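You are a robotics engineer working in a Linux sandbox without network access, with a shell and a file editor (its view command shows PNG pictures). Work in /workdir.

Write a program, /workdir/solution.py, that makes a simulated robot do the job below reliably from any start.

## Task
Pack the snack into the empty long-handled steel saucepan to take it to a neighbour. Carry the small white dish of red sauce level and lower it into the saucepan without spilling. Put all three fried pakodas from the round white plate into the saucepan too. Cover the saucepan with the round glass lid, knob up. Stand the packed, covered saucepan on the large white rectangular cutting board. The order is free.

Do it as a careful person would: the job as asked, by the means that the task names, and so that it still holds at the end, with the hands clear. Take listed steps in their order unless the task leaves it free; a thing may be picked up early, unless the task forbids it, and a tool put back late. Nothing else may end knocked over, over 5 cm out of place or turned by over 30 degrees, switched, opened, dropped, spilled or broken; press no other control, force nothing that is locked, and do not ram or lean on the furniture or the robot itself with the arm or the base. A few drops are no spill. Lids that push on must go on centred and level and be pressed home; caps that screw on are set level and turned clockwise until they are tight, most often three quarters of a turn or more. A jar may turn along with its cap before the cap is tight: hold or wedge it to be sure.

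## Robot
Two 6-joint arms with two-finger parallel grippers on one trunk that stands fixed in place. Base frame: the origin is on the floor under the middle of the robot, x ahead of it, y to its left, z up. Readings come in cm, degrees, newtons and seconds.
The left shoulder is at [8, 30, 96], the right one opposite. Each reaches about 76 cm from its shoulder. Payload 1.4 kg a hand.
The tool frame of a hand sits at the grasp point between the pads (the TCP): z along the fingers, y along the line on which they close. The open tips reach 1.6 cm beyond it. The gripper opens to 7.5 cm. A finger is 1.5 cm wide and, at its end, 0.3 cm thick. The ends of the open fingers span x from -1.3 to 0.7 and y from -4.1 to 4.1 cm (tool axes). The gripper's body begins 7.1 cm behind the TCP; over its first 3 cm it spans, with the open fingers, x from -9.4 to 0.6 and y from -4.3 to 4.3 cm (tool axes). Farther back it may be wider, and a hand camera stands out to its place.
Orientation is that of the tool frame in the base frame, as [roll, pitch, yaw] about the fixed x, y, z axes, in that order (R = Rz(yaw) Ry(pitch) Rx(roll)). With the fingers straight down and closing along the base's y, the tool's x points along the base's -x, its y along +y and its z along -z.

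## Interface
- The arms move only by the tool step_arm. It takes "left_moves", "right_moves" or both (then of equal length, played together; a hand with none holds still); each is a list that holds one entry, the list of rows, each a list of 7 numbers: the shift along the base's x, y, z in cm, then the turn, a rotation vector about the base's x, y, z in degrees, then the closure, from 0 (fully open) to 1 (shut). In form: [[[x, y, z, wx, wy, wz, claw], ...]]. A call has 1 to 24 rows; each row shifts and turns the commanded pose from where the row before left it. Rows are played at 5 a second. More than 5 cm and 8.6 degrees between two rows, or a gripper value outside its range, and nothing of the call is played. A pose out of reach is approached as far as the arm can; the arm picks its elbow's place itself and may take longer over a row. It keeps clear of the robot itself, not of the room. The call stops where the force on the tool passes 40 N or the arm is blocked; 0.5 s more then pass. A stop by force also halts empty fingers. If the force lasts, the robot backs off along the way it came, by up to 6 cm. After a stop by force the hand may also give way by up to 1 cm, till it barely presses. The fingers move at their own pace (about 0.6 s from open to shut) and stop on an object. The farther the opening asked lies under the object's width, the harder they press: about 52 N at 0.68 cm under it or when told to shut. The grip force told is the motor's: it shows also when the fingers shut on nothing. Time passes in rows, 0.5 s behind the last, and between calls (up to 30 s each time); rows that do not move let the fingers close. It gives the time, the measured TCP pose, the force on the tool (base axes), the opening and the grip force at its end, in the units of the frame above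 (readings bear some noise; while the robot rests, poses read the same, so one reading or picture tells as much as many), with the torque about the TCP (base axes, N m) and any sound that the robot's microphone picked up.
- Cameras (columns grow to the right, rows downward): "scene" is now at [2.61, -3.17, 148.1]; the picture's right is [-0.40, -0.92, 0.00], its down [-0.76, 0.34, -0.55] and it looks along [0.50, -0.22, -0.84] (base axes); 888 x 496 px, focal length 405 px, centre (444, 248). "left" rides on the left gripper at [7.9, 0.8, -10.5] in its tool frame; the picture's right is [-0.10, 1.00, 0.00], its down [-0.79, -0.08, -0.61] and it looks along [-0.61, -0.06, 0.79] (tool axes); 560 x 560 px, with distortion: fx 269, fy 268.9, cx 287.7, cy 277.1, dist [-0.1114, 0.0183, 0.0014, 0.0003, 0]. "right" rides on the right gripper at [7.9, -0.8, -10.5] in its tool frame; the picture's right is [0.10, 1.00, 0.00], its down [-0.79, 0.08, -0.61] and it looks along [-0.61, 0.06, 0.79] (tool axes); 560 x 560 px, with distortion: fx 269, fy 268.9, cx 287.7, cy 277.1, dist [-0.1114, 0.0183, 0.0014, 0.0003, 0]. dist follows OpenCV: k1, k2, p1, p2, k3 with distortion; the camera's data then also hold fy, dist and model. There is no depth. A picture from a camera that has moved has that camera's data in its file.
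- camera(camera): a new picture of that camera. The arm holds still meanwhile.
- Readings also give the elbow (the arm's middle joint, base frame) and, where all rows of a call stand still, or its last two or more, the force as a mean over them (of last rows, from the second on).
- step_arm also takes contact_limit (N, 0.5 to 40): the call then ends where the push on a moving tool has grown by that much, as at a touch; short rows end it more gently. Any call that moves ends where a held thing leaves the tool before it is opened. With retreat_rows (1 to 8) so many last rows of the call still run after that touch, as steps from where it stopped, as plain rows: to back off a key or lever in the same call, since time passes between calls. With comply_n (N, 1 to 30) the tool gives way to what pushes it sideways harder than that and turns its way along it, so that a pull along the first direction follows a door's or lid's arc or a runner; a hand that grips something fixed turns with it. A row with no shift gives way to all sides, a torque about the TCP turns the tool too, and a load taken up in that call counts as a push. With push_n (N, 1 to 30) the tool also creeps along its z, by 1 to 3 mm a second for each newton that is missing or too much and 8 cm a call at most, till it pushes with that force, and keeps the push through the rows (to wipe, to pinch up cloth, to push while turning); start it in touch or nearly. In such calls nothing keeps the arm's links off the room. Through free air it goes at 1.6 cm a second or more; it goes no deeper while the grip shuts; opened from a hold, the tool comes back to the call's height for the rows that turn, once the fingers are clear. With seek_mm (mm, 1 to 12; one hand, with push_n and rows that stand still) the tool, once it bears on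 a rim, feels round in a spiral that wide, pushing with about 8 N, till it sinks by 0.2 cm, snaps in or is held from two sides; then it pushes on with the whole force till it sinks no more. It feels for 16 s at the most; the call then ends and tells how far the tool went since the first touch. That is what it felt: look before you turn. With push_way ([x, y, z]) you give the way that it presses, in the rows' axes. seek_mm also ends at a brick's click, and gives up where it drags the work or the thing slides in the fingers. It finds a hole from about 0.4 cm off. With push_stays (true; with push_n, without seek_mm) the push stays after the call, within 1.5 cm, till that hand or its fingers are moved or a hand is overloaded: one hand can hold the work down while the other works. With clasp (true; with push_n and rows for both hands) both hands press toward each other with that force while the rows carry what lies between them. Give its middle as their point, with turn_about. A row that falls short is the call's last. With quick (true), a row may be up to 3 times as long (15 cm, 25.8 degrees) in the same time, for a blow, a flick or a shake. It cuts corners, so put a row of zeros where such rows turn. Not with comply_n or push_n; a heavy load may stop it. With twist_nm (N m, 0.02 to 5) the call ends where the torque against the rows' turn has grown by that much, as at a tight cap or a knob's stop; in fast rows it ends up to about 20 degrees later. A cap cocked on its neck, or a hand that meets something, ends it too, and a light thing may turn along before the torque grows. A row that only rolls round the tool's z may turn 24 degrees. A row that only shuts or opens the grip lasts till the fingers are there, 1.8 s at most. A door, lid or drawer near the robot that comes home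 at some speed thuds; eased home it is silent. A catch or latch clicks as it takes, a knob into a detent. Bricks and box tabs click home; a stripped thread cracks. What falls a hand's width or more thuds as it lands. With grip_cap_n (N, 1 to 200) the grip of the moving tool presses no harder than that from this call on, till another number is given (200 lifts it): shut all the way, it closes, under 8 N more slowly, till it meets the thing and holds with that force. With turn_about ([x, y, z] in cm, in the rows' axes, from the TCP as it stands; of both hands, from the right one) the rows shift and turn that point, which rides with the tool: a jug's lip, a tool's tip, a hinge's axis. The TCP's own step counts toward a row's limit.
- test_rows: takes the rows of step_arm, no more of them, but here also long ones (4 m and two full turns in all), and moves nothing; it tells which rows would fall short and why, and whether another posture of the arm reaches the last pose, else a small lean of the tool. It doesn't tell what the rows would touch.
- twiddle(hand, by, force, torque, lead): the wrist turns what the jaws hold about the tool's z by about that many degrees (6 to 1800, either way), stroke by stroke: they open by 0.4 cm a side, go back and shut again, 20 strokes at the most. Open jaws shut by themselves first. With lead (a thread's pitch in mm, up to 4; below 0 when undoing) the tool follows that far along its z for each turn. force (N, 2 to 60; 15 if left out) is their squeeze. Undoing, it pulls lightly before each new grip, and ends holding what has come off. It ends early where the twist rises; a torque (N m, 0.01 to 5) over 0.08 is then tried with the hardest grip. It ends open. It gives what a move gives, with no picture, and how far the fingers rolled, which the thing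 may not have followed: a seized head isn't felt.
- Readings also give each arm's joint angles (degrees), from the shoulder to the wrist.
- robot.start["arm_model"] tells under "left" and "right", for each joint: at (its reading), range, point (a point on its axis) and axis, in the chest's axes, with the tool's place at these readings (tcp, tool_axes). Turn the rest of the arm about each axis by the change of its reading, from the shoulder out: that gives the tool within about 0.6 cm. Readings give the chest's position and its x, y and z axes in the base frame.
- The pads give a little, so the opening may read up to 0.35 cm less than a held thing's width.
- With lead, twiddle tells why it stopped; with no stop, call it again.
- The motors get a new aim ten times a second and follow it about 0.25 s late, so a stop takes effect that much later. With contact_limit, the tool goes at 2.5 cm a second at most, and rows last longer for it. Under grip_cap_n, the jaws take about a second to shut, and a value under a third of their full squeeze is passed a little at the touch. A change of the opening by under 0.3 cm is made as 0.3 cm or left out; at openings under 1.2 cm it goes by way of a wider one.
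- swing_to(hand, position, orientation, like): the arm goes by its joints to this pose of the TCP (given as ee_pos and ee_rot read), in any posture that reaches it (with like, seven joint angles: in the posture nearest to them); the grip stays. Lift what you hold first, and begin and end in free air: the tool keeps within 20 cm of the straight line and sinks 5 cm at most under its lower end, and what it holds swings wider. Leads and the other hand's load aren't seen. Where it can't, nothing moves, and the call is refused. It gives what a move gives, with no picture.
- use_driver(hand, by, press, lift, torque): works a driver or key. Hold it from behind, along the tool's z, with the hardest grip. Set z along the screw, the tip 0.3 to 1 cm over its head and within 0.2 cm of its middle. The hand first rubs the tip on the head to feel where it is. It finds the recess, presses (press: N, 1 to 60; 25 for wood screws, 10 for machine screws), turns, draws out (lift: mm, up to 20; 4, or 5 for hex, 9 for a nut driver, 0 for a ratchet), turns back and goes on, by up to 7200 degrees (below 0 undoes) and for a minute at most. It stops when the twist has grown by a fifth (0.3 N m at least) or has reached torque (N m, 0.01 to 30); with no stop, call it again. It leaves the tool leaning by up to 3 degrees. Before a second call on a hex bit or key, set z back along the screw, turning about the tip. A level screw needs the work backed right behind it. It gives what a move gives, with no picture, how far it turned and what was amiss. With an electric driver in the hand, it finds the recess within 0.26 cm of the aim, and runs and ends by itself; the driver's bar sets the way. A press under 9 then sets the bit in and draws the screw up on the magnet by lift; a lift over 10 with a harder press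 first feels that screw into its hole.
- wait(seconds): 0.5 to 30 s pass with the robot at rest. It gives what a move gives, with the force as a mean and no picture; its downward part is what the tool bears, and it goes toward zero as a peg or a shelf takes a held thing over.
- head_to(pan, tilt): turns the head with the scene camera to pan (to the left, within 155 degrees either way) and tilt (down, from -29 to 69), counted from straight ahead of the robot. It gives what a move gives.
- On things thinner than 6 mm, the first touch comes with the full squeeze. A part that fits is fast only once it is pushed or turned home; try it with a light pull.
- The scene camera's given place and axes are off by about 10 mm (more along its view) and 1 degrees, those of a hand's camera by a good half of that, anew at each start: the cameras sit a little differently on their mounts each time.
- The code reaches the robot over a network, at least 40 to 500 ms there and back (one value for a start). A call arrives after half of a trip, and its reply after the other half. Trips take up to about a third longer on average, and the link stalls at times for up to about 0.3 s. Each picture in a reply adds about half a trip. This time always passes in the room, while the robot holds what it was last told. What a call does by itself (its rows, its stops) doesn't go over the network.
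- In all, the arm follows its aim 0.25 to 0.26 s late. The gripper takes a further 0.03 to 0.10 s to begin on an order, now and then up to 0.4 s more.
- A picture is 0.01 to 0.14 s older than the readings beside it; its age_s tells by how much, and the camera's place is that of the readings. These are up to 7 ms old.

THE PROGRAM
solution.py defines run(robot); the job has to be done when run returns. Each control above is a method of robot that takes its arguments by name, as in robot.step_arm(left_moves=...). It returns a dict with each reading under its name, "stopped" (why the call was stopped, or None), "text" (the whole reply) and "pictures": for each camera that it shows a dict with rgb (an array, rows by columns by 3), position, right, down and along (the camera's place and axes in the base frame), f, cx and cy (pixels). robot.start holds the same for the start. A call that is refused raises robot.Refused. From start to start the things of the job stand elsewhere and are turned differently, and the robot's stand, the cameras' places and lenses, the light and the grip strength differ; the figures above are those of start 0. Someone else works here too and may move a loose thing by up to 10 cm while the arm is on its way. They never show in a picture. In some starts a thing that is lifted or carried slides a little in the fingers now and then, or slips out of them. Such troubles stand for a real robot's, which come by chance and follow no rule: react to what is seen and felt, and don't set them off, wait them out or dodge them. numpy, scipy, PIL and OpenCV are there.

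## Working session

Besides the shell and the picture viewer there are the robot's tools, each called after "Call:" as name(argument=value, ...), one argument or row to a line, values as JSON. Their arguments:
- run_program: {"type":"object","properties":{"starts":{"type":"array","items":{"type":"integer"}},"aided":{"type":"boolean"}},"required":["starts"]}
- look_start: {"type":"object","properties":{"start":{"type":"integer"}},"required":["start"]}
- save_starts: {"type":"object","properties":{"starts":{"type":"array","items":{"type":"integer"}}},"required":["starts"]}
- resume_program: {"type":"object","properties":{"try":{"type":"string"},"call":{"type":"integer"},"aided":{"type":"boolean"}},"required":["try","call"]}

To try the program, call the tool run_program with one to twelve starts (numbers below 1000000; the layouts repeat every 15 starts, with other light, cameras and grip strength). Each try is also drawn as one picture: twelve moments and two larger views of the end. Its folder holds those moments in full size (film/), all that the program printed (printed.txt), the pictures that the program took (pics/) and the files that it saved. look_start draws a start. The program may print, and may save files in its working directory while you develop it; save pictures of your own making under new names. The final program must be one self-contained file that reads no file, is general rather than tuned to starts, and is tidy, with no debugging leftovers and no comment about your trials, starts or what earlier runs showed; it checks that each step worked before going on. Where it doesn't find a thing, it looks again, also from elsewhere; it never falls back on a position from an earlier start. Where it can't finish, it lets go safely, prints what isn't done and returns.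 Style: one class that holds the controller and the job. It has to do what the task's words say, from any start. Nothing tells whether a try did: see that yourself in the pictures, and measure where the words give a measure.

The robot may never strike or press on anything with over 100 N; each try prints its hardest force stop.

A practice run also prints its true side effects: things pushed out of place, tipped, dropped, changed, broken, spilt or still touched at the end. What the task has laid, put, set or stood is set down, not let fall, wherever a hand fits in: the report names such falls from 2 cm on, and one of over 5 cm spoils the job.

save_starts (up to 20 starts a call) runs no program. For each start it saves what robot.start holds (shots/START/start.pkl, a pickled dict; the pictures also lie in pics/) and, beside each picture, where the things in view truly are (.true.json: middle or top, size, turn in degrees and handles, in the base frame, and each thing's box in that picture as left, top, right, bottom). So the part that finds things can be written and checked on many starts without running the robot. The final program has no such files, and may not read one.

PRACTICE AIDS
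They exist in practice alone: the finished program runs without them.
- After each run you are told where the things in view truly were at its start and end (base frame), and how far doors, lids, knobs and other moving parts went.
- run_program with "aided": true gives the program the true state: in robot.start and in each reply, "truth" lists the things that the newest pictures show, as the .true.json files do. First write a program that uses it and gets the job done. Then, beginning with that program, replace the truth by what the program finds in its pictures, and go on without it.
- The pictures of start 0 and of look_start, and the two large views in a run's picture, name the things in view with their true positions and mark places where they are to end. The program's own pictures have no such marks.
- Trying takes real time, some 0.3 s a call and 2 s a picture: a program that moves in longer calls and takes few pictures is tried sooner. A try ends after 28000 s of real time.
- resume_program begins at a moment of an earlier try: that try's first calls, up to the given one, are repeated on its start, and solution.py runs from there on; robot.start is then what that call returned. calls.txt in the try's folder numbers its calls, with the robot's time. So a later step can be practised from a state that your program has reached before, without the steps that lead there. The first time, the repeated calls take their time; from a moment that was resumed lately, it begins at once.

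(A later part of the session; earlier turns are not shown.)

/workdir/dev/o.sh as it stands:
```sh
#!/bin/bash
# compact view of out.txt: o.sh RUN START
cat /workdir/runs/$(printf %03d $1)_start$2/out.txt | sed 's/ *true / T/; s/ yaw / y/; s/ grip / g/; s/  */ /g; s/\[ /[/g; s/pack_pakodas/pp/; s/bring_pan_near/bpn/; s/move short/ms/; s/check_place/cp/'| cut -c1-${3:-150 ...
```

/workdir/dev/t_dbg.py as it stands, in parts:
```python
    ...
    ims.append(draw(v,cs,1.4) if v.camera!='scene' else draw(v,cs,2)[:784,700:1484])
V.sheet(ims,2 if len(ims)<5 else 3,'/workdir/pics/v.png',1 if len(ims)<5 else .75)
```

```bash
cd /workdir; for r in 002 004 005 007 008 009 010; do echo "== $r $(wc -l < runs/${r}_start0/calls.txt) calls; $(tail -1 runs/${r}_start0/calls.txt)"; grep -i -E "stop" runs/${r}_start0/out.txt | head -5 | cut -c1-160; done; for s in 4 9; do echo == 11 $s; dev/o.sh 11 $s 150 | grep -v -E "pic|seen|SEEN" | grep -E "==|STOP|Setback|gap \(0|END| T\[" | head -70; done
```

```text
== 002 12 calls; 12 12.1 s camera
== 004 22 calls; 22 32.2 s camera
== 005 55 calls; 55 94.1 s camera
== 007 91 calls; 91 177.5 s step_arm
   STOP 5 stopped in row 11 (right hand): the force on the tool changed by as much as was asked; the commanded pose now lies on the row's line, as far along as 
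top stop True [ 42.95 -25.05  88.57] [-0.2  0.4  0.1] [-6.5, -1.4, -0.1]
   STOP 11 stopped in row 8 (right hand): the force on the tool changed by as much as was asked; the commanded pose now lies on the row's line, as far along as 
roll0 z88 stop True [ 35.07 -24.84  88.1 ] [-0.21  6.    0.11] [2.4, 0.2, 0.7]
   STOP 15 stopped in row 7 (right hand): the force on the tool changed by as much as was asked; the commanded pose now lies on the row's line, as far along as 
== 008 40 calls; 40 62.2 s camera
== 009 53 calls; 53 57.9 s camera
== 010 130 calls; 130 230.3 s step_arm
== 11 4
== take pan right
[39 73.2s] gap (0, 60) right [46.36 -17.27 94.86] gap 0.64 g52.7 F [0.74, 0.42, 2.93]
 pan T[41.9 -10.34 93.8 ] y1.0 tilt 2 [88.1, 99.5] 
== set_down pan ()
 pan T[38.86 -5.92 93.3 ] y-56.0 tilt 2 [87.7, 98.9] 
 pan T[39.18 -5.84 91.9 ] y-57.0 tilt 3 [86.2, 97.6] 
== take pakoda left
[64 120.9s] gap (0, 4) left [43.48 20.61 89.62] gap 3.36 g3.2 F [2.69, -1.02, 0.3]
 STOP 65 stopped in row 6 (left hand): the held thing left the tool; the commanded pose is now the measured one
 pakoda T[43.7 20.1 88.9] y-77.0 tilt 0 [87.6, 90.1] err [-0.24 0.6 ]
== set_down pakoda ('pan',)
Setback: the pakoda slipped out of the fingers
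== take pakoda left
[80 161.2s] gap (0, 4) left [43.52 20.2 89.53] gap 3.07 g2.7 F [-0.79, -0.21, 0.5]
 pakoda T[43.5 19.9 90.6] y-78.0 tilt 1 [89.3, 91.9] err [-0.13 0.28]
== set_down pakoda ('pan',)
 pakoda T[38.3 -4.9 99.6] y-72.0 tilt 24 [97.5, 101.6] err [-0.06 0.5 ]
 pakoda T[40.9 -1.2 91.4] y-72.0 tilt 24 [89.4, 93.4] err [-0.07 0.18]
 pakoda T[40.9 -1.3 89.6] y-72.0 tilt 24 [87.6, 91.7] err [-0.11 0.26]
== take pakoda left
[101 209.9s] gap (0, 4) left [43.98 12.64 89.5 ] gap 2.73 g3.4 F [-1.5, 0.61, 0.62]
 pakoda T[43.6 12.5 90.7] y-89.0 tilt 28 [88.7, 92.8] err [0.28 0.18]
== set_down pakoda ('pan',)
 pakoda T[38.3 -4.6 99.8] y-142.0 tilt 43 [97.3, 102.3] err [0.46 0.24]
 pakoda T[44.5 -4.5 91. ] y-142.0 tilt 43 [88.5, 93.5] err [0.42 0.01]
 pakoda T[44.9 -4.8 89.1] y-142.0 tilt 42 [86.6, 91.6] err [0.29 0.03]
== take pakoda left
[121 250.8s] gap (0, 4) left [50.75 16.77 89.46] gap 3.13 g5.5 F [0.6, -0.36, 1.46]
 pakoda T[50.4 16.4 91. ] y-90.0 tilt 0 [89.7, 92.2] err [0.29 0.3 ]
== set_down pakoda ('pan',)
 pakoda T[38.5 -4.4 99.6] y-123.0 tilt 25 [97.5, 101.7] err [0.42 0.39]
 pakoda T[43.3 -7.7 91.5] y-123.0 tilt 25 [89.4, 93.6] err [0.6 0.51]
 pakoda T[43.1 -7.4 89.5] y-123.0 tilt 25 [87.4, 91.6] err [0.48 0.37]
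== take dish left
[141 290.6s] gap (0, 60) left [57.41 2.89 90.68] gap 0.32 g52.9 F [5.47, -2.18, 1.87]
 dish T[56.7 -0.6 89.9] y-92.0 tilt 4 [88.1, 91.7] 
== set_down dish ('plate',)
 dish T[46.5 16.4 91.2] y-92.0 tilt 3 [89.3, 93.0] 
 dish T[46.6 16.6 89.3] y-92.0 tilt 4 [87.4, 91.1] 
== take dish left
[160 322.3s] gap (0, 60) left [48.49 20.14 91.29] gap 0.23 g52.7 F [-3.13, -0.07, 1.26]
 dish T[47.1 16.9 91. ] y-96.0 tilt 5 [89.0, 92.9] 
== set_down dish ('pan',)
 dish T[39. -4.2 98.7] y-119.0 tilt 7 [96.5, 100.8] 
 dish T[38.5 -8.3 90.3] y-119.0 tilt 7 [88.1, 92.4] 
 dish T[38.6 -8.7 89.1] y-120.0 tilt 3 [87.3, 91.0] 
== take pan right
[186 381.9s] gap (0, 60) right [35.17 1.17 94.81] gap 0.75 g52.8 F [-1.39, -2.05, 1.31]
 pan T[39.56 -5.32 94.5 ] y-56.0 tilt 3 [88.5, 100.5] 
== set_down pan ('board',)
 pan T[64.6 -37.55 94.9 ] y-71.0 tilt 2 [89.4, 100.3] 
 pan T[64.94 -37.81 93.7 ] y-72.0 tilt 3 [88.0, 99.5] 
== take lid right
[213 426.3s] gap (0, 60) right [39.78 -44.99 91.82] gap 3.94 g53.1 F [-0.61, -0.07, 1.15]
 lid T[39.7 -44.5 91.8] y27.0 tilt 1 [88.7, 94.9] 
== set_down lid ('pan',)
 lid T[65.5 -37.8 101.6] y51.0 tilt 1 [98.5, 104.7] 
 lid T[54.7 -35.2 101.5] y27.0 tilt 1 [98.5, 104.6] 
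 STOP 225 stopped in row 5 (right hand): the force on the tool changed by as much as was asked; the commanded pose now lies on the row's line, as far 
 lid T[54.8 -35.4 100.2] y27.0 tilt 3 [96.7, 103.7] 
Setback: the lid isn't where it was
Setback: nowhere in view: dish
Setback: nowhere in view: dish
Setback: nowhere in view: dish
Setback: nowhere in view: dish
== 11 9
== take pan right
[44 90.9s] gap (0, 60) right [49.87 -16.53 95.03] gap 0.6 g55.2 F [-0.91, -0.36, 1.94]
 pan T[46.3 -9.2 94.2] y-180.0 tilt 2 [88.7, 99.7] 
== set_down pan ()
 pan T[44.72 -1.39 94. ] y-155.0 tilt 2 [88.5, 99.6] 
 pan T[45.08 -1.32 92.1 ] y-156.0 tilt 1 [86.9, 97.3] 
== take pakoda left
[67 143.4s] gap (0, 4) left [48.72 25.17 89.69] gap 2.72 g3.5 F [-0.77, 0.13, 0.76]
 pakoda T[48.7 25.5 91.1] y-62.0 tilt 29 [89.1, 93.1] err [-0.08 -0.28]
== set_down pakoda ('pan',)
 pakoda T[43.4 -0.6 99.8] y-55.0 tilt 49 [97.6, 102.1] err [-0.21 0.04]
 STOP 72 stopped in row 3 (left hand): the force on the tool changed by as much as was asked; the commanded pose now lies on the row's line, as far al
 STOP 73 stopped in row 3 (left hand): the force on the tool changed by as much as was asked; the commanded pose now lies on the row's line, as far al
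 pakoda T[43.7 -0.4 98.1] y-55.0 tilt 49 [95.9, 100.4] err [-0.24 -0.18]
Setback: the pakoda met something on its way down
== set_down pakoda ()
 pakoda T[48.8 25.4 91.6] y-62.0 tilt 29 [89.6, 93.6] err [0.08 -0.26]
 pakoda T[48.7 25.4 89.3] y-62.0 tilt 29 [87.3, 91.3] err [0.13 -0.21]
== take pakoda left
[91 200.2s] gap (0, 4) left [48.41 25.42 89.77] gap 2.76 g6.1 F [1.17, -0.12, 0.83]
 STOP 92 stopped in row 4 (left hand): the held thing left the tool; the commanded pose is now the measured one
Setback: the pakoda slipped out of the fingers
== take pakoda left
[108 238.8s] gap (0, 4) left [50.02 22.86 89.75] gap 0.0 g0.1 F [-2.25, -0.21, -0.07]
Setback: the fingers missed the pakoda
Setback: the saucepan isn't where it was
== take pakoda left
[127 283.9s] gap (0, 4) left [48.56 16.7 89.82] gap 3.56 g2.7 F [0.66, 0.38, 0.6]
 STOP 128 stopped in row 4 (left hand): the held thing left the tool; the commanded pose is now the measured one
Setback: the pakoda slipped out of the fingers
== take pakoda left
[141 317.8s] gap (0, 4) left [48.81 16.39 89.61] gap 2.72 g10.2 F [0.01, 0.39, 0.42]
 pakoda T[48.5 16.9 91.2] y-133.0 tilt 26 [89.2, 93.1] err [0.18 -0.46]
== set_down pakoda ('pan',)
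 pakoda T[43.3 -0.1 99.6] y120.0 tilt 18 [97.9, 101.4] err [-0.08 -0.55]
 pakoda T[45.4 4.1 91.7] y120.0 tilt 17 [90.0, 93.5] err [-0.07 -0.81]
 pakoda T[45.5 4.2 89.8] y120.0 tilt 18 [88.1, 91.6] err [-0.19 -0.9 ]
== take pakoda left
[162 367.0s] gap (0, 4) left [55. 21.01 89.63] gap 3.04 g7.8 F [1.03, -0.28, 0.34]
 pakoda T[55. 21.6 90.8] y-91.0 tilt 0 [89.5, 92.1] err [-0.07 -0.67]
== set_down pakoda ('pan',)
 pakoda T[44. -0.2 100. ] y-100.0 tilt 16 [98.2, 101.8] err [-0.31 -0.06]
 pakoda T[49.9 1.7 91.6] y-100.0 tilt 16 [89.8, 93.5] err [-0.32 -0.33]
 pakoda T[49.9 1.9 89.3] y-100.0 tilt 16 [87.5, 91.2] err [-0.33 -0.37]
== take dish left
 STOP 181 stopped in row 3 (left hand): the force on the tool changed by as much as was asked; the commanded pose now lies on the row's line, as far a
[182 412.6s] gap (0, 60) left [61.56 7.12 90.71] gap 0.4 g54.9 F [5.06, -1.98, 1.33]
 dish T[62. 4.4 90.6] y-94.0 tilt 4 [88.7, 92.5] 
== set_down dish ('plate',)
 dish T[51.7 21.3 91.6] y-118.0 tilt 4 [89.7, 93.5] 
 dish T[52.4 21.2 91.1] y-118.0 tilt 12 [88.4, 93.7] 
Setback: the dish met something on its way downgrep: runs/002_start0/out.txt: No such file or directory
grep: runs/004_start0/out.txt: No such file or directory
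```

```bash
cd /workdir; dev/o.sh 12 9 170 | sed -n 95,191p
```

```text
 pic 26 [86 185.2s] left pp/take
== set_down pakoda ('pan',)
[89 198.2s] ms 0.07 rot 0.3 left [45.25 0.44 100.48] gap 2.64 g8.0 F [-4.4, 3.7, -2.5]
 pakoda T[44.7 -0.1 99.9] y42.0 tilt 3 [98.6, 101.2] err [0.55 0.54]
 pic 27 [90 198.2s] left pp/set_down/cp
 seen pan T[46.25 -0.63 91.9 ] y-159.0 tilt 0 [87.0, 96.7] err [0.02 -0.17]
[94 206.1s] ms 0.49 rot 0.6 left [51.4 0.98 91.73] gap 2.64 g7.7 F [-2.8, 2.9, -2.4]
 pakoda T[50.8 0.7 91.1] y42.0 tilt 4 [89.8, 92.4] err [0.6 0.28]
[96 209.2s] ms 0.22 rot 0.7 left [51.65 0.89 90.06] gap 2.64 g7.6 F [-4.1, 3.8, -0.9]
 pakoda T[51.1 0.6 89.5] y42.0 tilt 3 [88.2, 90.7] err [0.55 0.29]
[97 210.7s] gap (3.4400000000000004,) left [51.8 0.79 90.25] gap 3.44 g0.0 F [0.39, -0.66, 0.98]
 let go pakoda T[51.2 0.5 88.7] y42.0 tilt 0 [87.5, 89.8] err [0.6 0.29]
 pic 28 [100 216.9s] left pp/look_into_pan
 seen pan T[46.25 -0.63 91.9 ] y-159.0 tilt 0 [87.0, 96.7] err [-0.11 -0.31]
 pakodas 2 [51. -0.09 88.62] err [-0.2 -0.59] [48.45 3.36 88.58] err [0.15 -0.74]
== take pakoda left
 pic 29 [102 223.1s] left pp/take/look_at
 pakodas 1 [55.49 21.08 89.01] err [-0.01 -0.22]
 seen dish T[62. 4. 88.5] y-90.0 tilt 0 [87.0, 90.0] err [-0.01 -0.59]
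[104 227.5s] ms 0.42 rot 0.4 left [55.04 21.08 92.7 ] gap 5.36 g0.1 F [2.0, -0.4, 1.3]
 pic 30 [105 227.5s] left pp/take/cp
 pakodas 1 [55.49 21.08 89.01] err [-0.01 -0.22]
[106 230.2s] ms 0.19 rot 0.5 left [54.78 21.23 89.7 ] gap 5.36 g0.1 F [7.9, -2.5, 4.0]
[107 233.6s] gap (0, 30) left [54.78 21.31 89.7 ] gap 0.0 g42.5 F [2.23, -0.54, 0.97]
[108 235.5s] gap (5.4,) left [54.79 21.31 89.7 ] gap 5.36 g0.0 F [-5.38, 0.6, -0.94]
Setback: the fingers missed the pakoda
 pic 31 [111 241.8s] scene recover/survey
 seen board T[72. -25.1 87.5] y-90.0 tilt 0 [87.0, 88.1] (old) err [0.38 -0.76]
 seen plate T[51.6 21.3 88. ] y-90.0 tilt 0 [87.0, 89.0] (old) err [0.08 -0.47]
 pakodas 1 [57.61 20.91 89.02] err [0.01 -0.59]
 seen pan T[46.25 -0.63 91.9 ] y-159.0 tilt 0 [87.0, 96.7] err [-0.36 -0.48]
 seen dish T[62. 4. 88.5] y-90.0 tilt 0 [87.0, 90.0] err [0.17 -0.68]
 seen lid T[48.1 -43.3 89.9] y-103.0 tilt 0 [87.0, 92.8] err [-0.66 -0.38]
 pic 32 [113 247.7s] left pp/look_into_pan
 seen pan T[46.25 -0.63 91.9 ] y-159.0 tilt 0 [87.0, 96.7] err [-0.32 -0.68]
 pakodas 2 [48.32 3.14 88.65] err [0.02 -0.96] [50.87 -0.46 88.68] err [-0.33 -0.96]
== take pakoda left
 pic 33 [115 252.9s] left pp/take/look_at
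 pakodas 1 [57.46 21.21 89.02] err [-0.14 -0.29]
 seen dish T[62. 4. 88.5] y-90.0 tilt 0 [87.0, 90.0] err [0.03 -0.63]
[117 256.9s] ms 0.21 rot 0.2 left [56.94 21.19 93.31] gap 5.36 g0.0 F [-7.7, 0.8, -2.3]
 pic 34 [118 256.9s] left pp/take/cp
 pakodas 1 [57.61 21.21 89.02] err [0.01 -0.29]
[119 259.7s] ms 0.09 rot 0.2 left [56.98 21.2 89.71] gap 5.36 g0.0 F [8.5, -1.6, 4.8]
[120 262.0s] gap (0, 30) left [57.09 21.29 89.69] gap 3.04 g25.4 F [1.98, -0.42, 1.88]
[121 264.1s] ms 0.55 rot 0.4 left [56.79 21.14 91.51] gap 2.92 g26.3 F [-11.0, 1.9, -3.4]
 pakoda T[57.3 21.9 90.7] y-89.0 tilt 1 [89.4, 92.0] err [-0.51 -0.76]
 pic 35 [122 264.1s] left pp/take
== set_down pakoda ('pan',)
[124 271.4s] ms 0.11 rot 0.3 left [44.23 0.16 100.23] gap 2.92 g25.4 F [-5.0, 5.2, -3.3]
 pakoda T[45.1 0.3 99.3] y-129.0 tilt 19 [97.5, 101.1] err [-0.87 -0.14]
 pic 36 [125 271.4s] left pp/set_down/cp
 seen pan T[46.25 -0.63 91.9 ] y-159.0 tilt 0 [87.0, 96.7] err [-0.28 -0.39]
[127 276.8s] ms 0.14 rot 0.1 left [45.09 3.14 92.31] gap 2.92 g26.3 F [4.0, -3.2, 0.8]
 pakoda T[45.7 3.2 91.3] y-129.0 tilt 19 [89.5, 93.2] err [-0.61 -0.06]
[129 279.9s] ms 0.27 rot 0.6 left [44.98 2.99 90.3 ] gap 2.92 g25.8 F [0.6, -0.1, 1.4]
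 pakoda T[45.7 3.3 89.4] y-129.0 tilt 19 [87.6, 91.2] err [-0.72 -0.31]
[130 281.6s] gap (3.7199999999999998,) left [45.07 3.1 90.33] gap 3.72 g0.1 F [2.24, -2.4, 0.96]
 let go pakoda T[45.6 3.5 88.7] y-131.0 tilt 0 [87.5, 90.0] err [-0.53 -0.4 ]
 pic 37 [133 287.3s] left pp/look_into_pan
 seen pan T[46.25 -0.63 91.9 ] y-159.0 tilt 0 [87.0, 96.7] err [-0.12 -0.32]
 pakodas 2 [48.5 3.24 88.7 ] err [-0.2 -0.96] [51.2 -0.21 88.69] err [-0. -0.71]
Setback: a pakoda is missing
 pic 38 [135 292.6s] scene recover/survey
 seen board T[72. -25.1 87.5] y-90.0 tilt 0 [87.0, 88.1] (old) err [0.4 -0.81]
 seen plate T[51.6 21.3 88. ] y-90.0 tilt 0 [87.0, 89.0] (old) err [0.18 -0.57]
 pakodas 0
 seen pan T[46.25 -0.63 91.9 ] y-159.0 tilt 0 [87.0, 96.7] err [-0.38 -0.52]
 seen dish T[62. 4. 88.5] y-90.0 tilt 0 [87.0, 90.0] err [0.19 -0.71]
 seen lid T[48.1 -43.3 89.9] y-103.0 tilt 0 [87.0, 92.8] err [-0.62 -0.41]
 pic 39 [137 298.4s] left pp/look_into_pan
 seen pan T[46.25 -0.63 91.9 ] y-159.0 tilt 0 [87.0, 96.7] err [-0.31 -0.72]
 pakodas 2 [48.19 3.11 88.63] err [-0.51 -1.09] [50.89 -0.49 88.65] err [-0.31 -0.99]
Setback: a pakoda is missing
 pic 40 [139 303.8s] scene recover/survey
 seen board T[72. -25.1 87.5] y-90.0 tilt 0 [87.0, 88.1] (old) err [0.38 -0.84]
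 seen plate T[51.6 21.3 88. ] y-90.0 tilt 0 [87.0, 89.0] (old) err [0.21 -0.61]
 pakodas 0
 seen pan T[46.25 -0.63 91.9 ] y-159.0 tilt 0 [87.0, 96.7] err [-0.41 -0.55]
 seen dish T[62. 4. 88.5] y-90.0 tilt 0 [87.0, 90.0] err [0.2 -0.72]
 seen lid T[48.1 -43.3 89.9] y-103.0 tilt 0 [87.0, 92.8] err [-0.61 -0.43]
 pic 41 [141 309.4s] left pp/look_into_pan
 seen pan T[46.25 -0.63 91.9 ] y-159.0 tilt 0 [87.0, 96.7] err [-0.34 -0.73]
 pakodas 2 [48.16 3.09 88.57] err [-0.54 -1.11] [50.86 -0.51 88.6 ] err [-0.34 -1.01]
Setback: a pakoda is missing
 pic 42 [143 314.6s] scene recover/survey
 seen board T[72. -25.1 87.5] y-90.0 tilt 0 [87.0, 88.1] (old) err [0.32 -0.85]
 seen plate T[51.6 21.3 88. ] y-90.0 tilt 0 [87.0, 89.0] (old) err [0.21 -0.62]
 pakodas 0
 seen pan T[46.25 -0.63 91.9 ] y-159.0 tilt 0 [87.0, 96.7] err [-0.42 -0.56]
 seen dish T[62. 4. 88.5] y-90.0 tilt 0 [87.0, 90.0] err [0.19 -0.73]
 seen lid T[48.1 -43.3 89.9] y-103.0 tilt 0 [87.0, 92.8] err [-0.61 -0.43]
 pic 43 [145 320.2s] left pp/look_into_pan
 seen pan T[46.25 -0.63 91.9 ] y-159.0 tilt 0 [87.0, 96.7] err [-0.35 -0.7 ]
 pakodas 2 [48.15 3.12 88.56] err [-0.55 -1.08] [50.85 -0.48 88.59] err [-0.35 -0.98]
Setback: a pakoda is missing
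END 325.4 calls 146 pics 44 cpu 29.724853176
```

```bash
cd /workdir; dev/o.sh 12 13 170 | sed -n '52,70p;100,125p;240,272p'; echo; dev/o.sh 12 8 170 | sed -n '55,68p;222,250p'
```

```text
[51 97.7s] gap (3.21,) right [52.81 -3.57 95.31] gap 3.19 g0.1 F [-1.1, -0.37, -0.35]
 let go pan T[45.19 -0.65 91.9 ] y-150.0 tilt 0 [87.0, 96.7] err [-0.13 0.43]
 pic 18 [55 109.1s] left pp/look_into_pan
 seen pan T[45.19 -0.65 91.9 ] y-150.0 tilt 0 [87.0, 96.7] err [-0.35 0.11]
 pakodas 0
== take pakoda left
 pic 19 [57 114.8s] left pp/take/look_at
 pakodas 1 [48.22 30.93 88.77] err [-0.78 0.63]
[59 119.1s] ms 0.25 rot 0.2 left [48.04 31.48 92.75] gap 5.38 g0.0 F [-3.5, 1.7, -1.2]
 pic 20 [60 119.1s] left pp/take/cp
 pakodas 1 [48.22 30.78 88.77] err [-0.78 0.48]
[62 122.8s] ms 0.21 rot 0.4 left [48.13 31.13 89.52] gap 5.38 g0.1 F [-0.7, -0.4, 0.9]
[63 127.1s] gap (0, 5) left [48.01 31.15 89.38] gap 0.0 g0.0 F [-1.3, 0.33, 1.66]
[64 128.8s] gap (5.4,) left [48.56 31.44 89.59] gap 5.42 g0.1 F [0.65, 0.74, 2.22]
Setback: the fingers missed the pakoda
 pic 21 [67 135.8s] scene recover/survey
 seen board T[72. -20.1 87.5] y-90.0 tilt 0 [87.0, 88.1] (old) err [0.1 0.57]
 seen plate T[50.9 26.2 88. ] y-82.0 tilt 0 [87.0, 89.0] err [-0.07 0.26]
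 pakodas 3 [48.36 22.04 88.73] err [-0.64 0.14] [54.21 26.84 88.73] err [-0.69 0.04] [48.81 27.14 88.73] err [-0.59 -0.16]
 seen pan T[45.19 -0.65 91.9 ] y-150.0 tilt 0 [87.0, 96.7] err [-0.27 0.35]
 pakodas 1 [47.12 3.29 88.52] err [-0.28 -0.01]
== take pakoda left
 pic 28 [95 193.0s] left pp/take/look_at
 pakodas 1 [48.51 22.64 88.73] err [-0.49 0.74]
[97 196.4s] ms 0.20 rot 0.5 left [48.58 23.11 92.7 ] gap 5.35 g0.0 F [1.6, -1.4, 1.0]
 pic 29 [98 196.4s] left pp/take/cp
 pakodas 0
 pic 30 [100 198.8s] left pp/take/look_at
 pakodas 0
 seen plate T[50.9 26.2 88. ] y-82.0 tilt 0 [87.0, 89.0] err [-0.44 0.64]
 pic 31 [102 203.8s] left pp/take/look_at
 pakodas 0
 seen dish T[68.6 12.2 88.5] y-48.0 tilt 0 [87.0, 90.0] err [-0.13 0.59]
 pic 32 [104 206.9s] left pp/take/look_at
 pakodas 0
 seen dish T[68.6 12.2 88.5] y-48.0 tilt 0 [87.0, 90.0] err [-0.26 0.42]
Setback: the pakoda isn't where it was
 pic 33 [106 211.0s] scene recover/survey
 seen board T[72. -20.1 87.5] y-90.0 tilt 0 [87.0, 88.1] (old) err [0.11 0.58]
 seen plate T[50.9 26.2 88. ] y-82.0 tilt 0 [87.0, 89.0] err [-0.29 0.21]
 pakodas 2 [50.68 27.68 88.9 ] err [-0.32 -0.22] [53.83 26.78 88.9 ] err [-1.07 0.08]
 seen pan T[45.19 -0.65 91.9 ] y-150.0 tilt 0 [87.0, 96.7] err [-0.39 0.26]
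 seen dish T[68.6 12.2 88.5] y-48.0 tilt 0 [87.0, 90.0] err [-0.19 0.44]
 seen lid T[45.6 -38.3 89.9] y161.0 tilt 0 [87.0, 92.8] err [0.13 0.47]
 pic 34 [108 215.9s] left pp/look_into_pan
 seen board T[72. -20.1 87.5] y-90.0 tilt 0 [87.0, 88.1] err [0.1 0.53]
[221 433.7s] landed 0.17 [-0.45 0.04 0.17] right [61.59 -22.95 96.11] gap 0.65 g50.0 F [-0.4, -0.3, 0.9]
 pan T[68.68 -27.99 93.1 ] y-126.0 tilt 3 [87.5, 98.7] 
[222 435.7s] gap (3.25,) right [61.6 -22.92 96.13] gap 3.25 g0.0 F [1.39, -0.13, -0.08]
 let go pan T[68.88 -27.99 93. ] y-126.0 tilt 0 [88.1, 97.8] err [0.03 0.84]
 pic 57 [225 440.9s] right stand_on_board/look_at
 seen pan T[68.88 -27.99 93. ] y-126.0 tilt 0 [88.1, 97.8] err [-0. 0.81]
 seen board T[72. -20.1 87.5] y-90.0 tilt 0 [87.0, 88.1] err [0.16 0.76]
== take lid right
 pic 58 [227 444.0s] right cover/take/look_at
 seen lid T[45.6 -38.3 89.9] y161.0 tilt 0 [87.0, 92.8] err [0.19 0.57]
 seen pan T[68.88 -27.99 93. ] y-126.0 tilt 0 [88.1, 97.8] err [-3.07 0.04]
[229 448.7s] ms 0.08 rot 0.3 right [45.84 -37.69 95.06] gap 6.95 g0.0 F [0.2, -0.1, 1.3]
 pic 59 [230 448.7s] right cover/take/cp
 seen lid T[45.6 -38.3 89.9] y161.0 tilt 0 [87.0, 92.8] err [0.38 0.67]
[231 452.0s] ms 0.13 rot 0.5 right [45.97 -37.5 92.08] gap 6.95 g0.1 F [-0.1, -0.8, 2.5]
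[232 453.6s] gap (0, 60) right [45.99 -37.54 92.08] gap 3.99 g50.0 F [-1.08, -0.41, 2.19]
[235 458.8s] ms 0.25 rot 0.9 right [45.85 -37.69 94.17] gap 3.99 g50.0 F [0.4, -0.3, -3.9]
 lid T[45.4 -38.3 91.9] y160.0 tilt 1 [88.7, 95.0] 
== set_down lid ('pan',)
[238 466.8s] ms 0.36 rot 0.2 right [64.7 -28.11 106.74] gap 3.99 g49.6 F [1.8, -1.0, -1.6]
 lid T[64.5 -29.1 104. ] y161.0 tilt 1 [100.9, 107.2] 
 pic 60 [239 466.8s] right cover/set_down/cp
 NOT SEEN pan T[68.88 -27.99 93. ] y-126.0 tilt 0 [88.1, 97.8] err [-3.03 0. ]
 pic 61 [240 466.8s] scene cover/set_down/cp
 NOT SEEN pan T[68.88 -27.99 93. ] y-126.0 tilt 0 [88.1, 97.8] err [-3.03 0. ]
Setback: the right hand has no free way
== set_down lid ()
Setback: the right hand has no free way
== set_down lid ()
Setback: the right hand has no free way
== set_down lid ()
Traceback (most recent call last):

 seen pan T[44.93 -0.44 91.9 ] y-43.0 tilt 0 [87.0, 96.7] err [-0.03 0.4 ]
 pakodas 0
== take pakoda left
 pic 19 [56 123.4s] left pp/take/look_at
 pakodas 1 [48.29 26.12 88.87] err [-0.71 0.82]
[58 127.3s] ms 0.38 rot 0.4 left [47.99 26.49 92.6 ] gap 5.38 g0.0 F [3.3, -0.4, 1.5]
 pic 20 [59 127.3s] left pp/take/cp
 pakodas 1 [48.44 25.97 88.87] err [-0.56 0.67]
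[61 131.1s] ms 0.22 rot 0.4 left [48.16 26.39 89.7 ] gap 5.38 g0.0 F [0.8, 0.7, 1.2]
[62 135.6s] gap (0, 5) left [48.14 26.32 89.64] gap 0.0 g0.1 F [1.25, 0.02, 1.56]
[63 137.4s] gap (5.4,) left [48.13 26.31 89.63] gap 5.44 g0.1 F [1.21, 0.03, 1.8]
Setback: the fingers missed the pakoda
 pic 21 [66 144.3s] scene recover/survey
 seen board T[72. -25.1 87.5] y-90.0 tilt 0 [87.0, 88.1] (old) err [0.83 0.08]
 pic 50 [207 423.5s] right stand_on_board/look_at
 seen pan T[68.66 -29.16 93. ] y-67.0 tilt 0 [88.1, 97.8] err [0.19 0.73]
== take lid right
 pic 51 [209 427.1s] right cover/take/look_at
 seen lid T[45.7 -47.8 89.9] y4.0 tilt 0 [87.0, 92.8] err [0.29 0.06]
[211 430.8s] ms 0.28 rot 0.1 right [46. -47.68 94.62] gap 7.04 g0.0 F [-2.6, 1.5, 1.0]
 pic 52 [212 430.8s] right cover/take/cp
 seen lid T[45.7 -47.8 89.9] y4.0 tilt 0 [87.0, 92.8] err [1.66 -0.42]
[213 434.2s] ms 0.08 rot 0.5 right [47.28 -48.2 91.74] gap 7.04 g0.0 F [-1.1, 0.1, 2.0]
[214 435.9s] gap (0, 60) right [47.26 -48.24 91.73] gap 3.81 g56.3 F [-2.04, 0.52, 1.57]
[217 441.4s] ms 0.52 rot 1.1 right [47.2 -48.1 93.56] gap 3.81 g56.2 F [-2.2, 0.4, -5.1]
 lid T[45.6 -47.6 91.7] y5.0 tilt 1 [88.6, 94.8] 
== set_down lid ('pan',)
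[220 449.9s] ms 0.26 rot 0.5 right [67.45 -28.66 106.67] gap 3.81 g56.0 F [0.3, 0.4, -1.1]
 lid T[66. -28.5 104.6] y13.0 tilt 1 [101.5, 107.7] 
 pic 53 [221 449.9s] right cover/set_down/cp
 NOT SEEN pan T[68.66 -29.16 93. ] y-67.0 tilt 0 [88.1, 97.8] err [0.18 0.73]
 pic 54 [222 449.9s] scene cover/set_down/cp
 seen pan T[68.66 -29.16 93. ] y-67.0 tilt 0 [88.1, 97.8] err [0.18 0.73]
[224 454.8s] ms 0.24 rot 0.2 right [68.8 -28.39 103.6 ] gap 3.81 g55.9 F [-3.2, 0.6, -1.8]
 lid T[67.4 -28.2 101.5] y13.0 tilt 1 [98.5, 104.6] 
[226 458.7s] landed 0.72 [0.26 0.13 0.72] right [69.09 -28.3 102.26] gap 3.81 g55.9 F [-5.0, -1.3, -2.0]
 lid T[67.6 -28.1 100.3] y13.0 tilt 2 [97.0, 103.5] 
[227 460.7s] gap (6.609999999999999,) right [69.09 -28.27 102.29] gap 6.59 g0.0 F [2.14, 0.33, 0.59]
 let go lid T[67.8 -28.3 100. ] y13.0 tilt 7 [95.7, 104.3] err [1.37 0.04]
 pic 55 [230 466.1s] right cover/look_at
 seen lid T[67.8 -28.3 100. ] y13.0 tilt 7 [95.7, 104.3] err [1.37 0.04]
 seen pan T[68.66 -29.16 93. ] y-67.0 tilt 0 [88.1, 97.8] err [1.01 0.32]
END 472.3 calls 231 pics 56 cpu 47.257936576000006
```

```bash
cd /workdir; cat > dev/sheet.py <<'E'
"""sheet.py cols crop(x0,y0,x1,y1 or -) scale RUN:START:idx ...  -> pics/v.png (uses pics/ of the run)"""
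import sys,glob,cv2,numpy as np
cols=int(sys.argv[1]);crop=None if sys.argv[2]=='-' else eval(sys.argv[2]);sc=float(sys.argv[3]);ims=[]
for a in sys.argv[4:]:
    r,s,idx=a.split(':');fs=sorted(glob.glob(f'/workdir/runs/{int(r):03d}_start{s}/pics/*.png'));fs=[f for f in fs if not f.split('/')[-1].startswith('000')]
    for i in idx.split(','):
        im=cv2.imread(fs[int(i)])
        if crop and im.shape[0]==im.shape[1]: im=im[crop[1]:crop[3],crop[0]:crop[2]]
        im=cv2.resize(im,None,fx=sc,fy=sc,interpolation=cv2.INTER_AREA if sc<1 else cv2.INTER_CUBIC)
        cv2.putText(im,f'{s}:{i}',(3,14),0,0.5,(0,255,0),1);ims.append(im)
h=max(i.shape[0] for i in ims);w=max(i.shape[1] for i in ims)
out=np.zeros((h*-(-len(ims)//cols),w*cols,3),np.uint8)
for k,i in enumerate(ims): out[k//cols*h:k//cols*h+i.shape[0],k%cols*w:k%cols*w+i.shape[1]]=i
cv2.imwrite('/workdir/pics/v.png',out)
E
ls runs/012_start8/pics | head -4; for s in 0 5 8 9 13 14; do echo $s $(grep -E "pic .*left pack_pakodas/take(/check_place)?$" runs/012_start$s/out.txt | awk '{print $2 ($NF=="pack_pakodas/take"?"H":"")}'); done; dev/o.sh 12 8 170 | sed -n '68,72p'
```

```text
000_left.json
000_left.png
000_right.json
000_right.png
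0 20 21H 25 29 33 34H 38 39H 43 44H
5 20 21H 25 26H 30 31H
8 20 24 25H 29 30H 34 35H
9 20 21H 25 26H 30 34 35H
13 20 24 25H 29 36 37H 41 42H
14 20 21H 25 32 33H 37 38H
 seen board T[72. -25.1 87.5] y-90.0 tilt 0 [87.0, 88.1] (old) err [0.83 0.08]
 seen plate T[51.5 21.3 88. ] y-90.0 tilt 0 [87.0, 89.0] (old) err [-0.08 0.24]
 pakodas 3 [48.79 17.72 88.77] err [-0.21 0.42] [50.59 21.02 88.77] err [-0.41 -0.18] [54.94 21.47 88.77] err [-0.56 0.17]
 seen pan T[44.93 -0.44 91.9 ] y-43.0 tilt 0 [87.0, 96.7] err [-0.06 0.4 ]
 seen dish T[68.4 10.1 88.5] y-82.0 tilt 0 [87.0, 90.0] err [0.15 0.38]
```

```bash
cd /workdir; python dev/sheet.py 5 "(130,130,430,430)" 1.0 12:8:20,24,25,29,30 12:13:20,24,25,36,37 12:9:30,34,35,25,26 12:0:25,29,38,39,21
```

```text
(no output)
```

View /workdir/pics/v.png

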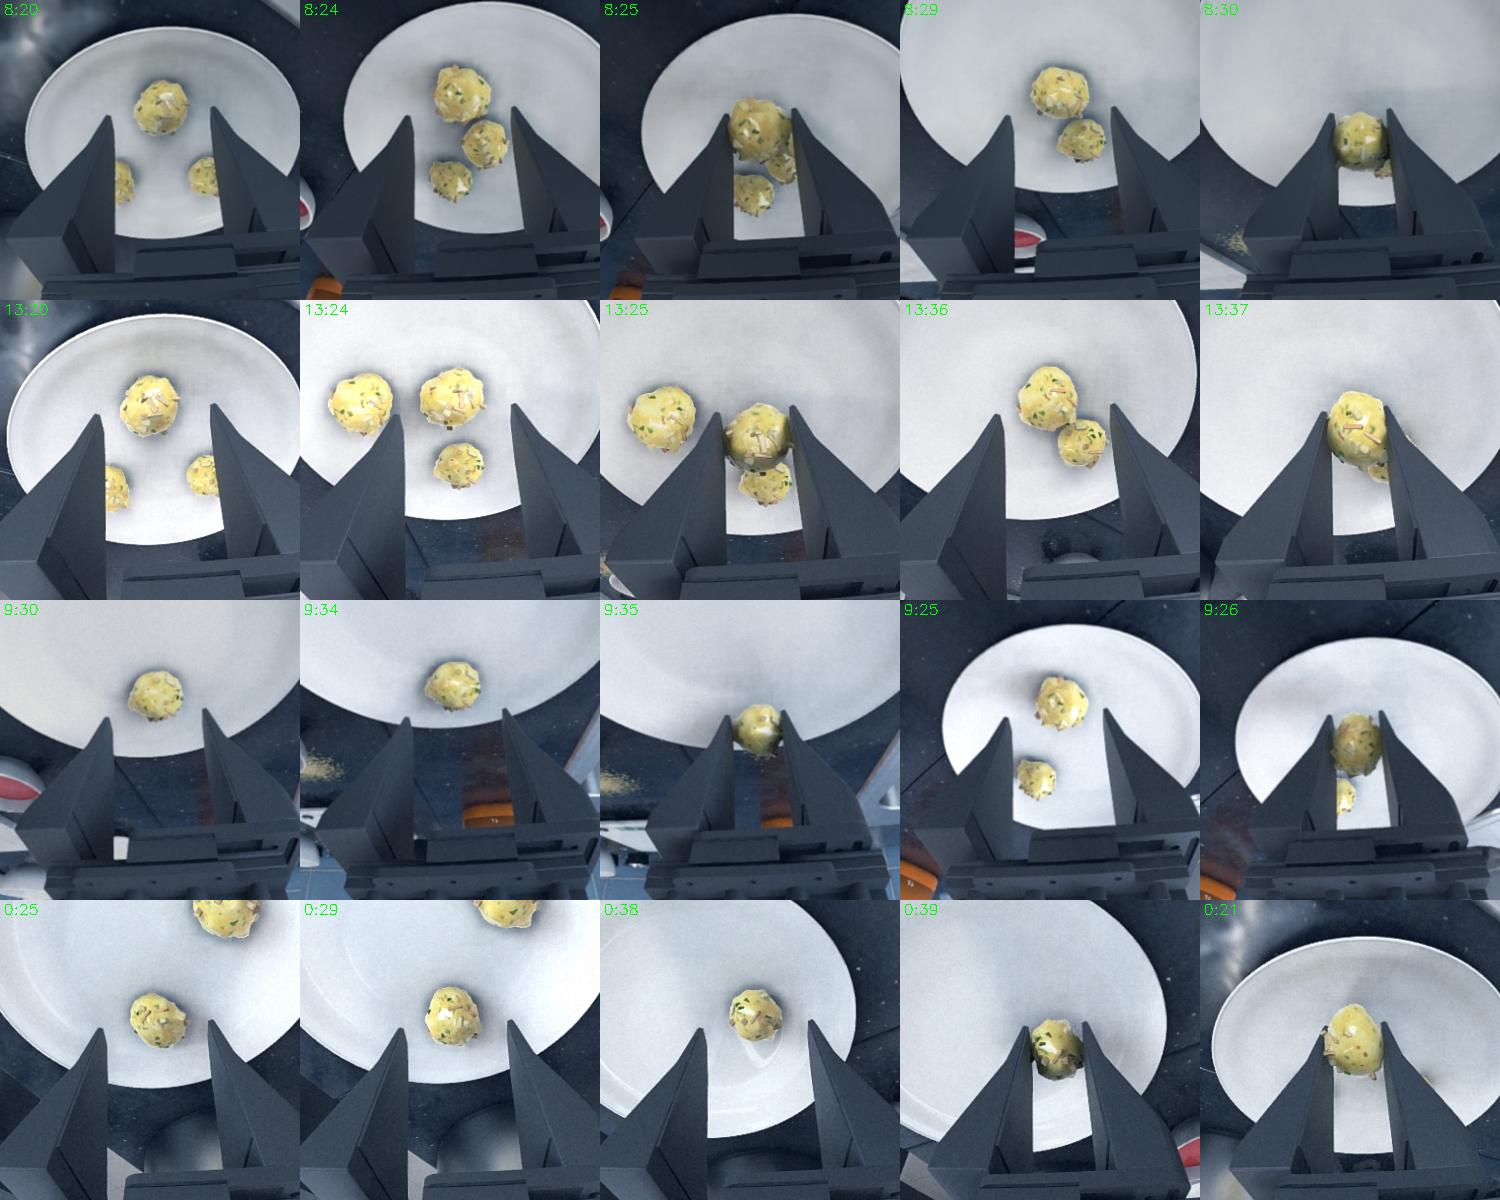

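```bash
cd /workdir; for s in 5 14; do dev/o.sh 12 $s 170 | tail -27 | grep -E "pic|seen|SEEN|landed|let go"; done; python dev/sheet.py 3 - 0.85 12:8:51,52,53 12:13:58,59,60 12:8:55 12:5:55,52
```

```text
 pic 50 [219 435.6s] right cover/set_down/cp
 NOT SEEN pan T[68.22 -28.92 93. ] y-66.0 tilt 0 [88.1, 97.8] err [0.26 -1.3 ]
 pic 51 [220 435.6s] scene cover/set_down/cp
 NOT SEEN pan T[68.22 -28.92 93. ] y-66.0 tilt 0 [88.1, 97.8] err [0.26 -1.3 ]
 pic 52 [222 442.9s] scene cover/set_down
 seen pan T[68.22 -28.92 93. ] y-66.0 tilt 0 [88.1, 97.8] err [0.38 -1.22]
 pic 53 [225 450.9s] right cover/set_down/cp
 NOT SEEN pan T[68.22 -28.92 93. ] y-66.0 tilt 0 [88.1, 97.8] err [0.38 -1.22]
 pic 54 [226 450.9s] scene cover/set_down/cp
 seen pan T[68.22 -28.92 93. ] y-66.0 tilt 0 [88.1, 97.8] err [0.38 -1.22]
[230 460.6s] landed 0.37 [0.48 -0.05 0.37] right [69.09 -30.19 101.99] gap 3.89 g50.5 F [7.2, 0.4, 2.4]
 let go lid T[68.2 -28.9 99.6] y-144.0 tilt 0 [96.7, 102.5] err [1.03 -1.26]
 pic 55 [234 468.0s] right cover/look_at
 seen lid T[68.2 -28.9 99.6] y-144.0 tilt 0 [96.7, 102.5] err [0.52 -0.97]
 seen pan T[68.22 -28.92 93. ] y-66.0 tilt 0 [88.1, 97.8] err [0.44 -0.98]
 seen board T[72. -25.1 87.5] y-90.0 tilt 0 [87.0, 88.1] err [0.56 -1.1 ]
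END 473.9 calls 235 pics 56 cpu 46.593119304000005
 pic 57 [219 432.4s] right cover/set_down/cp
 NOT SEEN pan T[69.44 -27.16 93. ] y130.0 tilt 0 [88.1, 97.8] err [-0.16 0.58]
 pic 58 [220 432.4s] scene cover/set_down/cp
 NOT SEEN pan T[69.44 -27.16 93. ] y130.0 tilt 0 [88.1, 97.8] err [-0.16 0.58]
 pic 59 [222 439.2s] scene cover/set_down
 seen pan T[69.44 -27.16 93. ] y130.0 tilt 0 [88.1, 97.8] err [-0.21 0.58]
 pic 60 [227 449.8s] right cover/set_down/cp
 NOT SEEN pan T[69.44 -27.16 93. ] y130.0 tilt 0 [88.1, 97.8] err [-0.21 0.58]
 pic 61 [228 449.8s] scene cover/set_down/cp
 NOT SEEN pan T[69.44 -27.16 93. ] y130.0 tilt 0 [88.1, 97.8] err [-0.21 0.58]
[233 461.0s] landed 0.55 [0.16 -0.04 0.55] right [69.39 -26.61 102.65] gap 3.95 g55.0 F [-2.3, -0.4, -1.3]
 let go lid T[69.4 -27.2 99.6] y108.0 tilt 0 [96.7, 102.5] err [0.06 0.55]
 pic 62 [237 468.2s] right cover/look_at
 seen lid T[69.4 -27.2 99.6] y108.0 tilt 0 [96.7, 102.5] err [-0.07 0.41]
 seen pan T[69.54 -27.16 93. ] y130.0 tilt 0 [88.1, 97.8] err [-0.29 0.41]
 NOT SEEN dish T[72.3 -28.5 90.1] y-16.0 tilt 0 [88.6, 91.6] err [0.21 -0.05]
 seen board T[72. -20.1 87.5] y-90.0 tilt 0 [87.0, 88.1] err [-0.14 0.46]
END 473.3 calls 238 pics 63 cpu 47.337907525999995
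```

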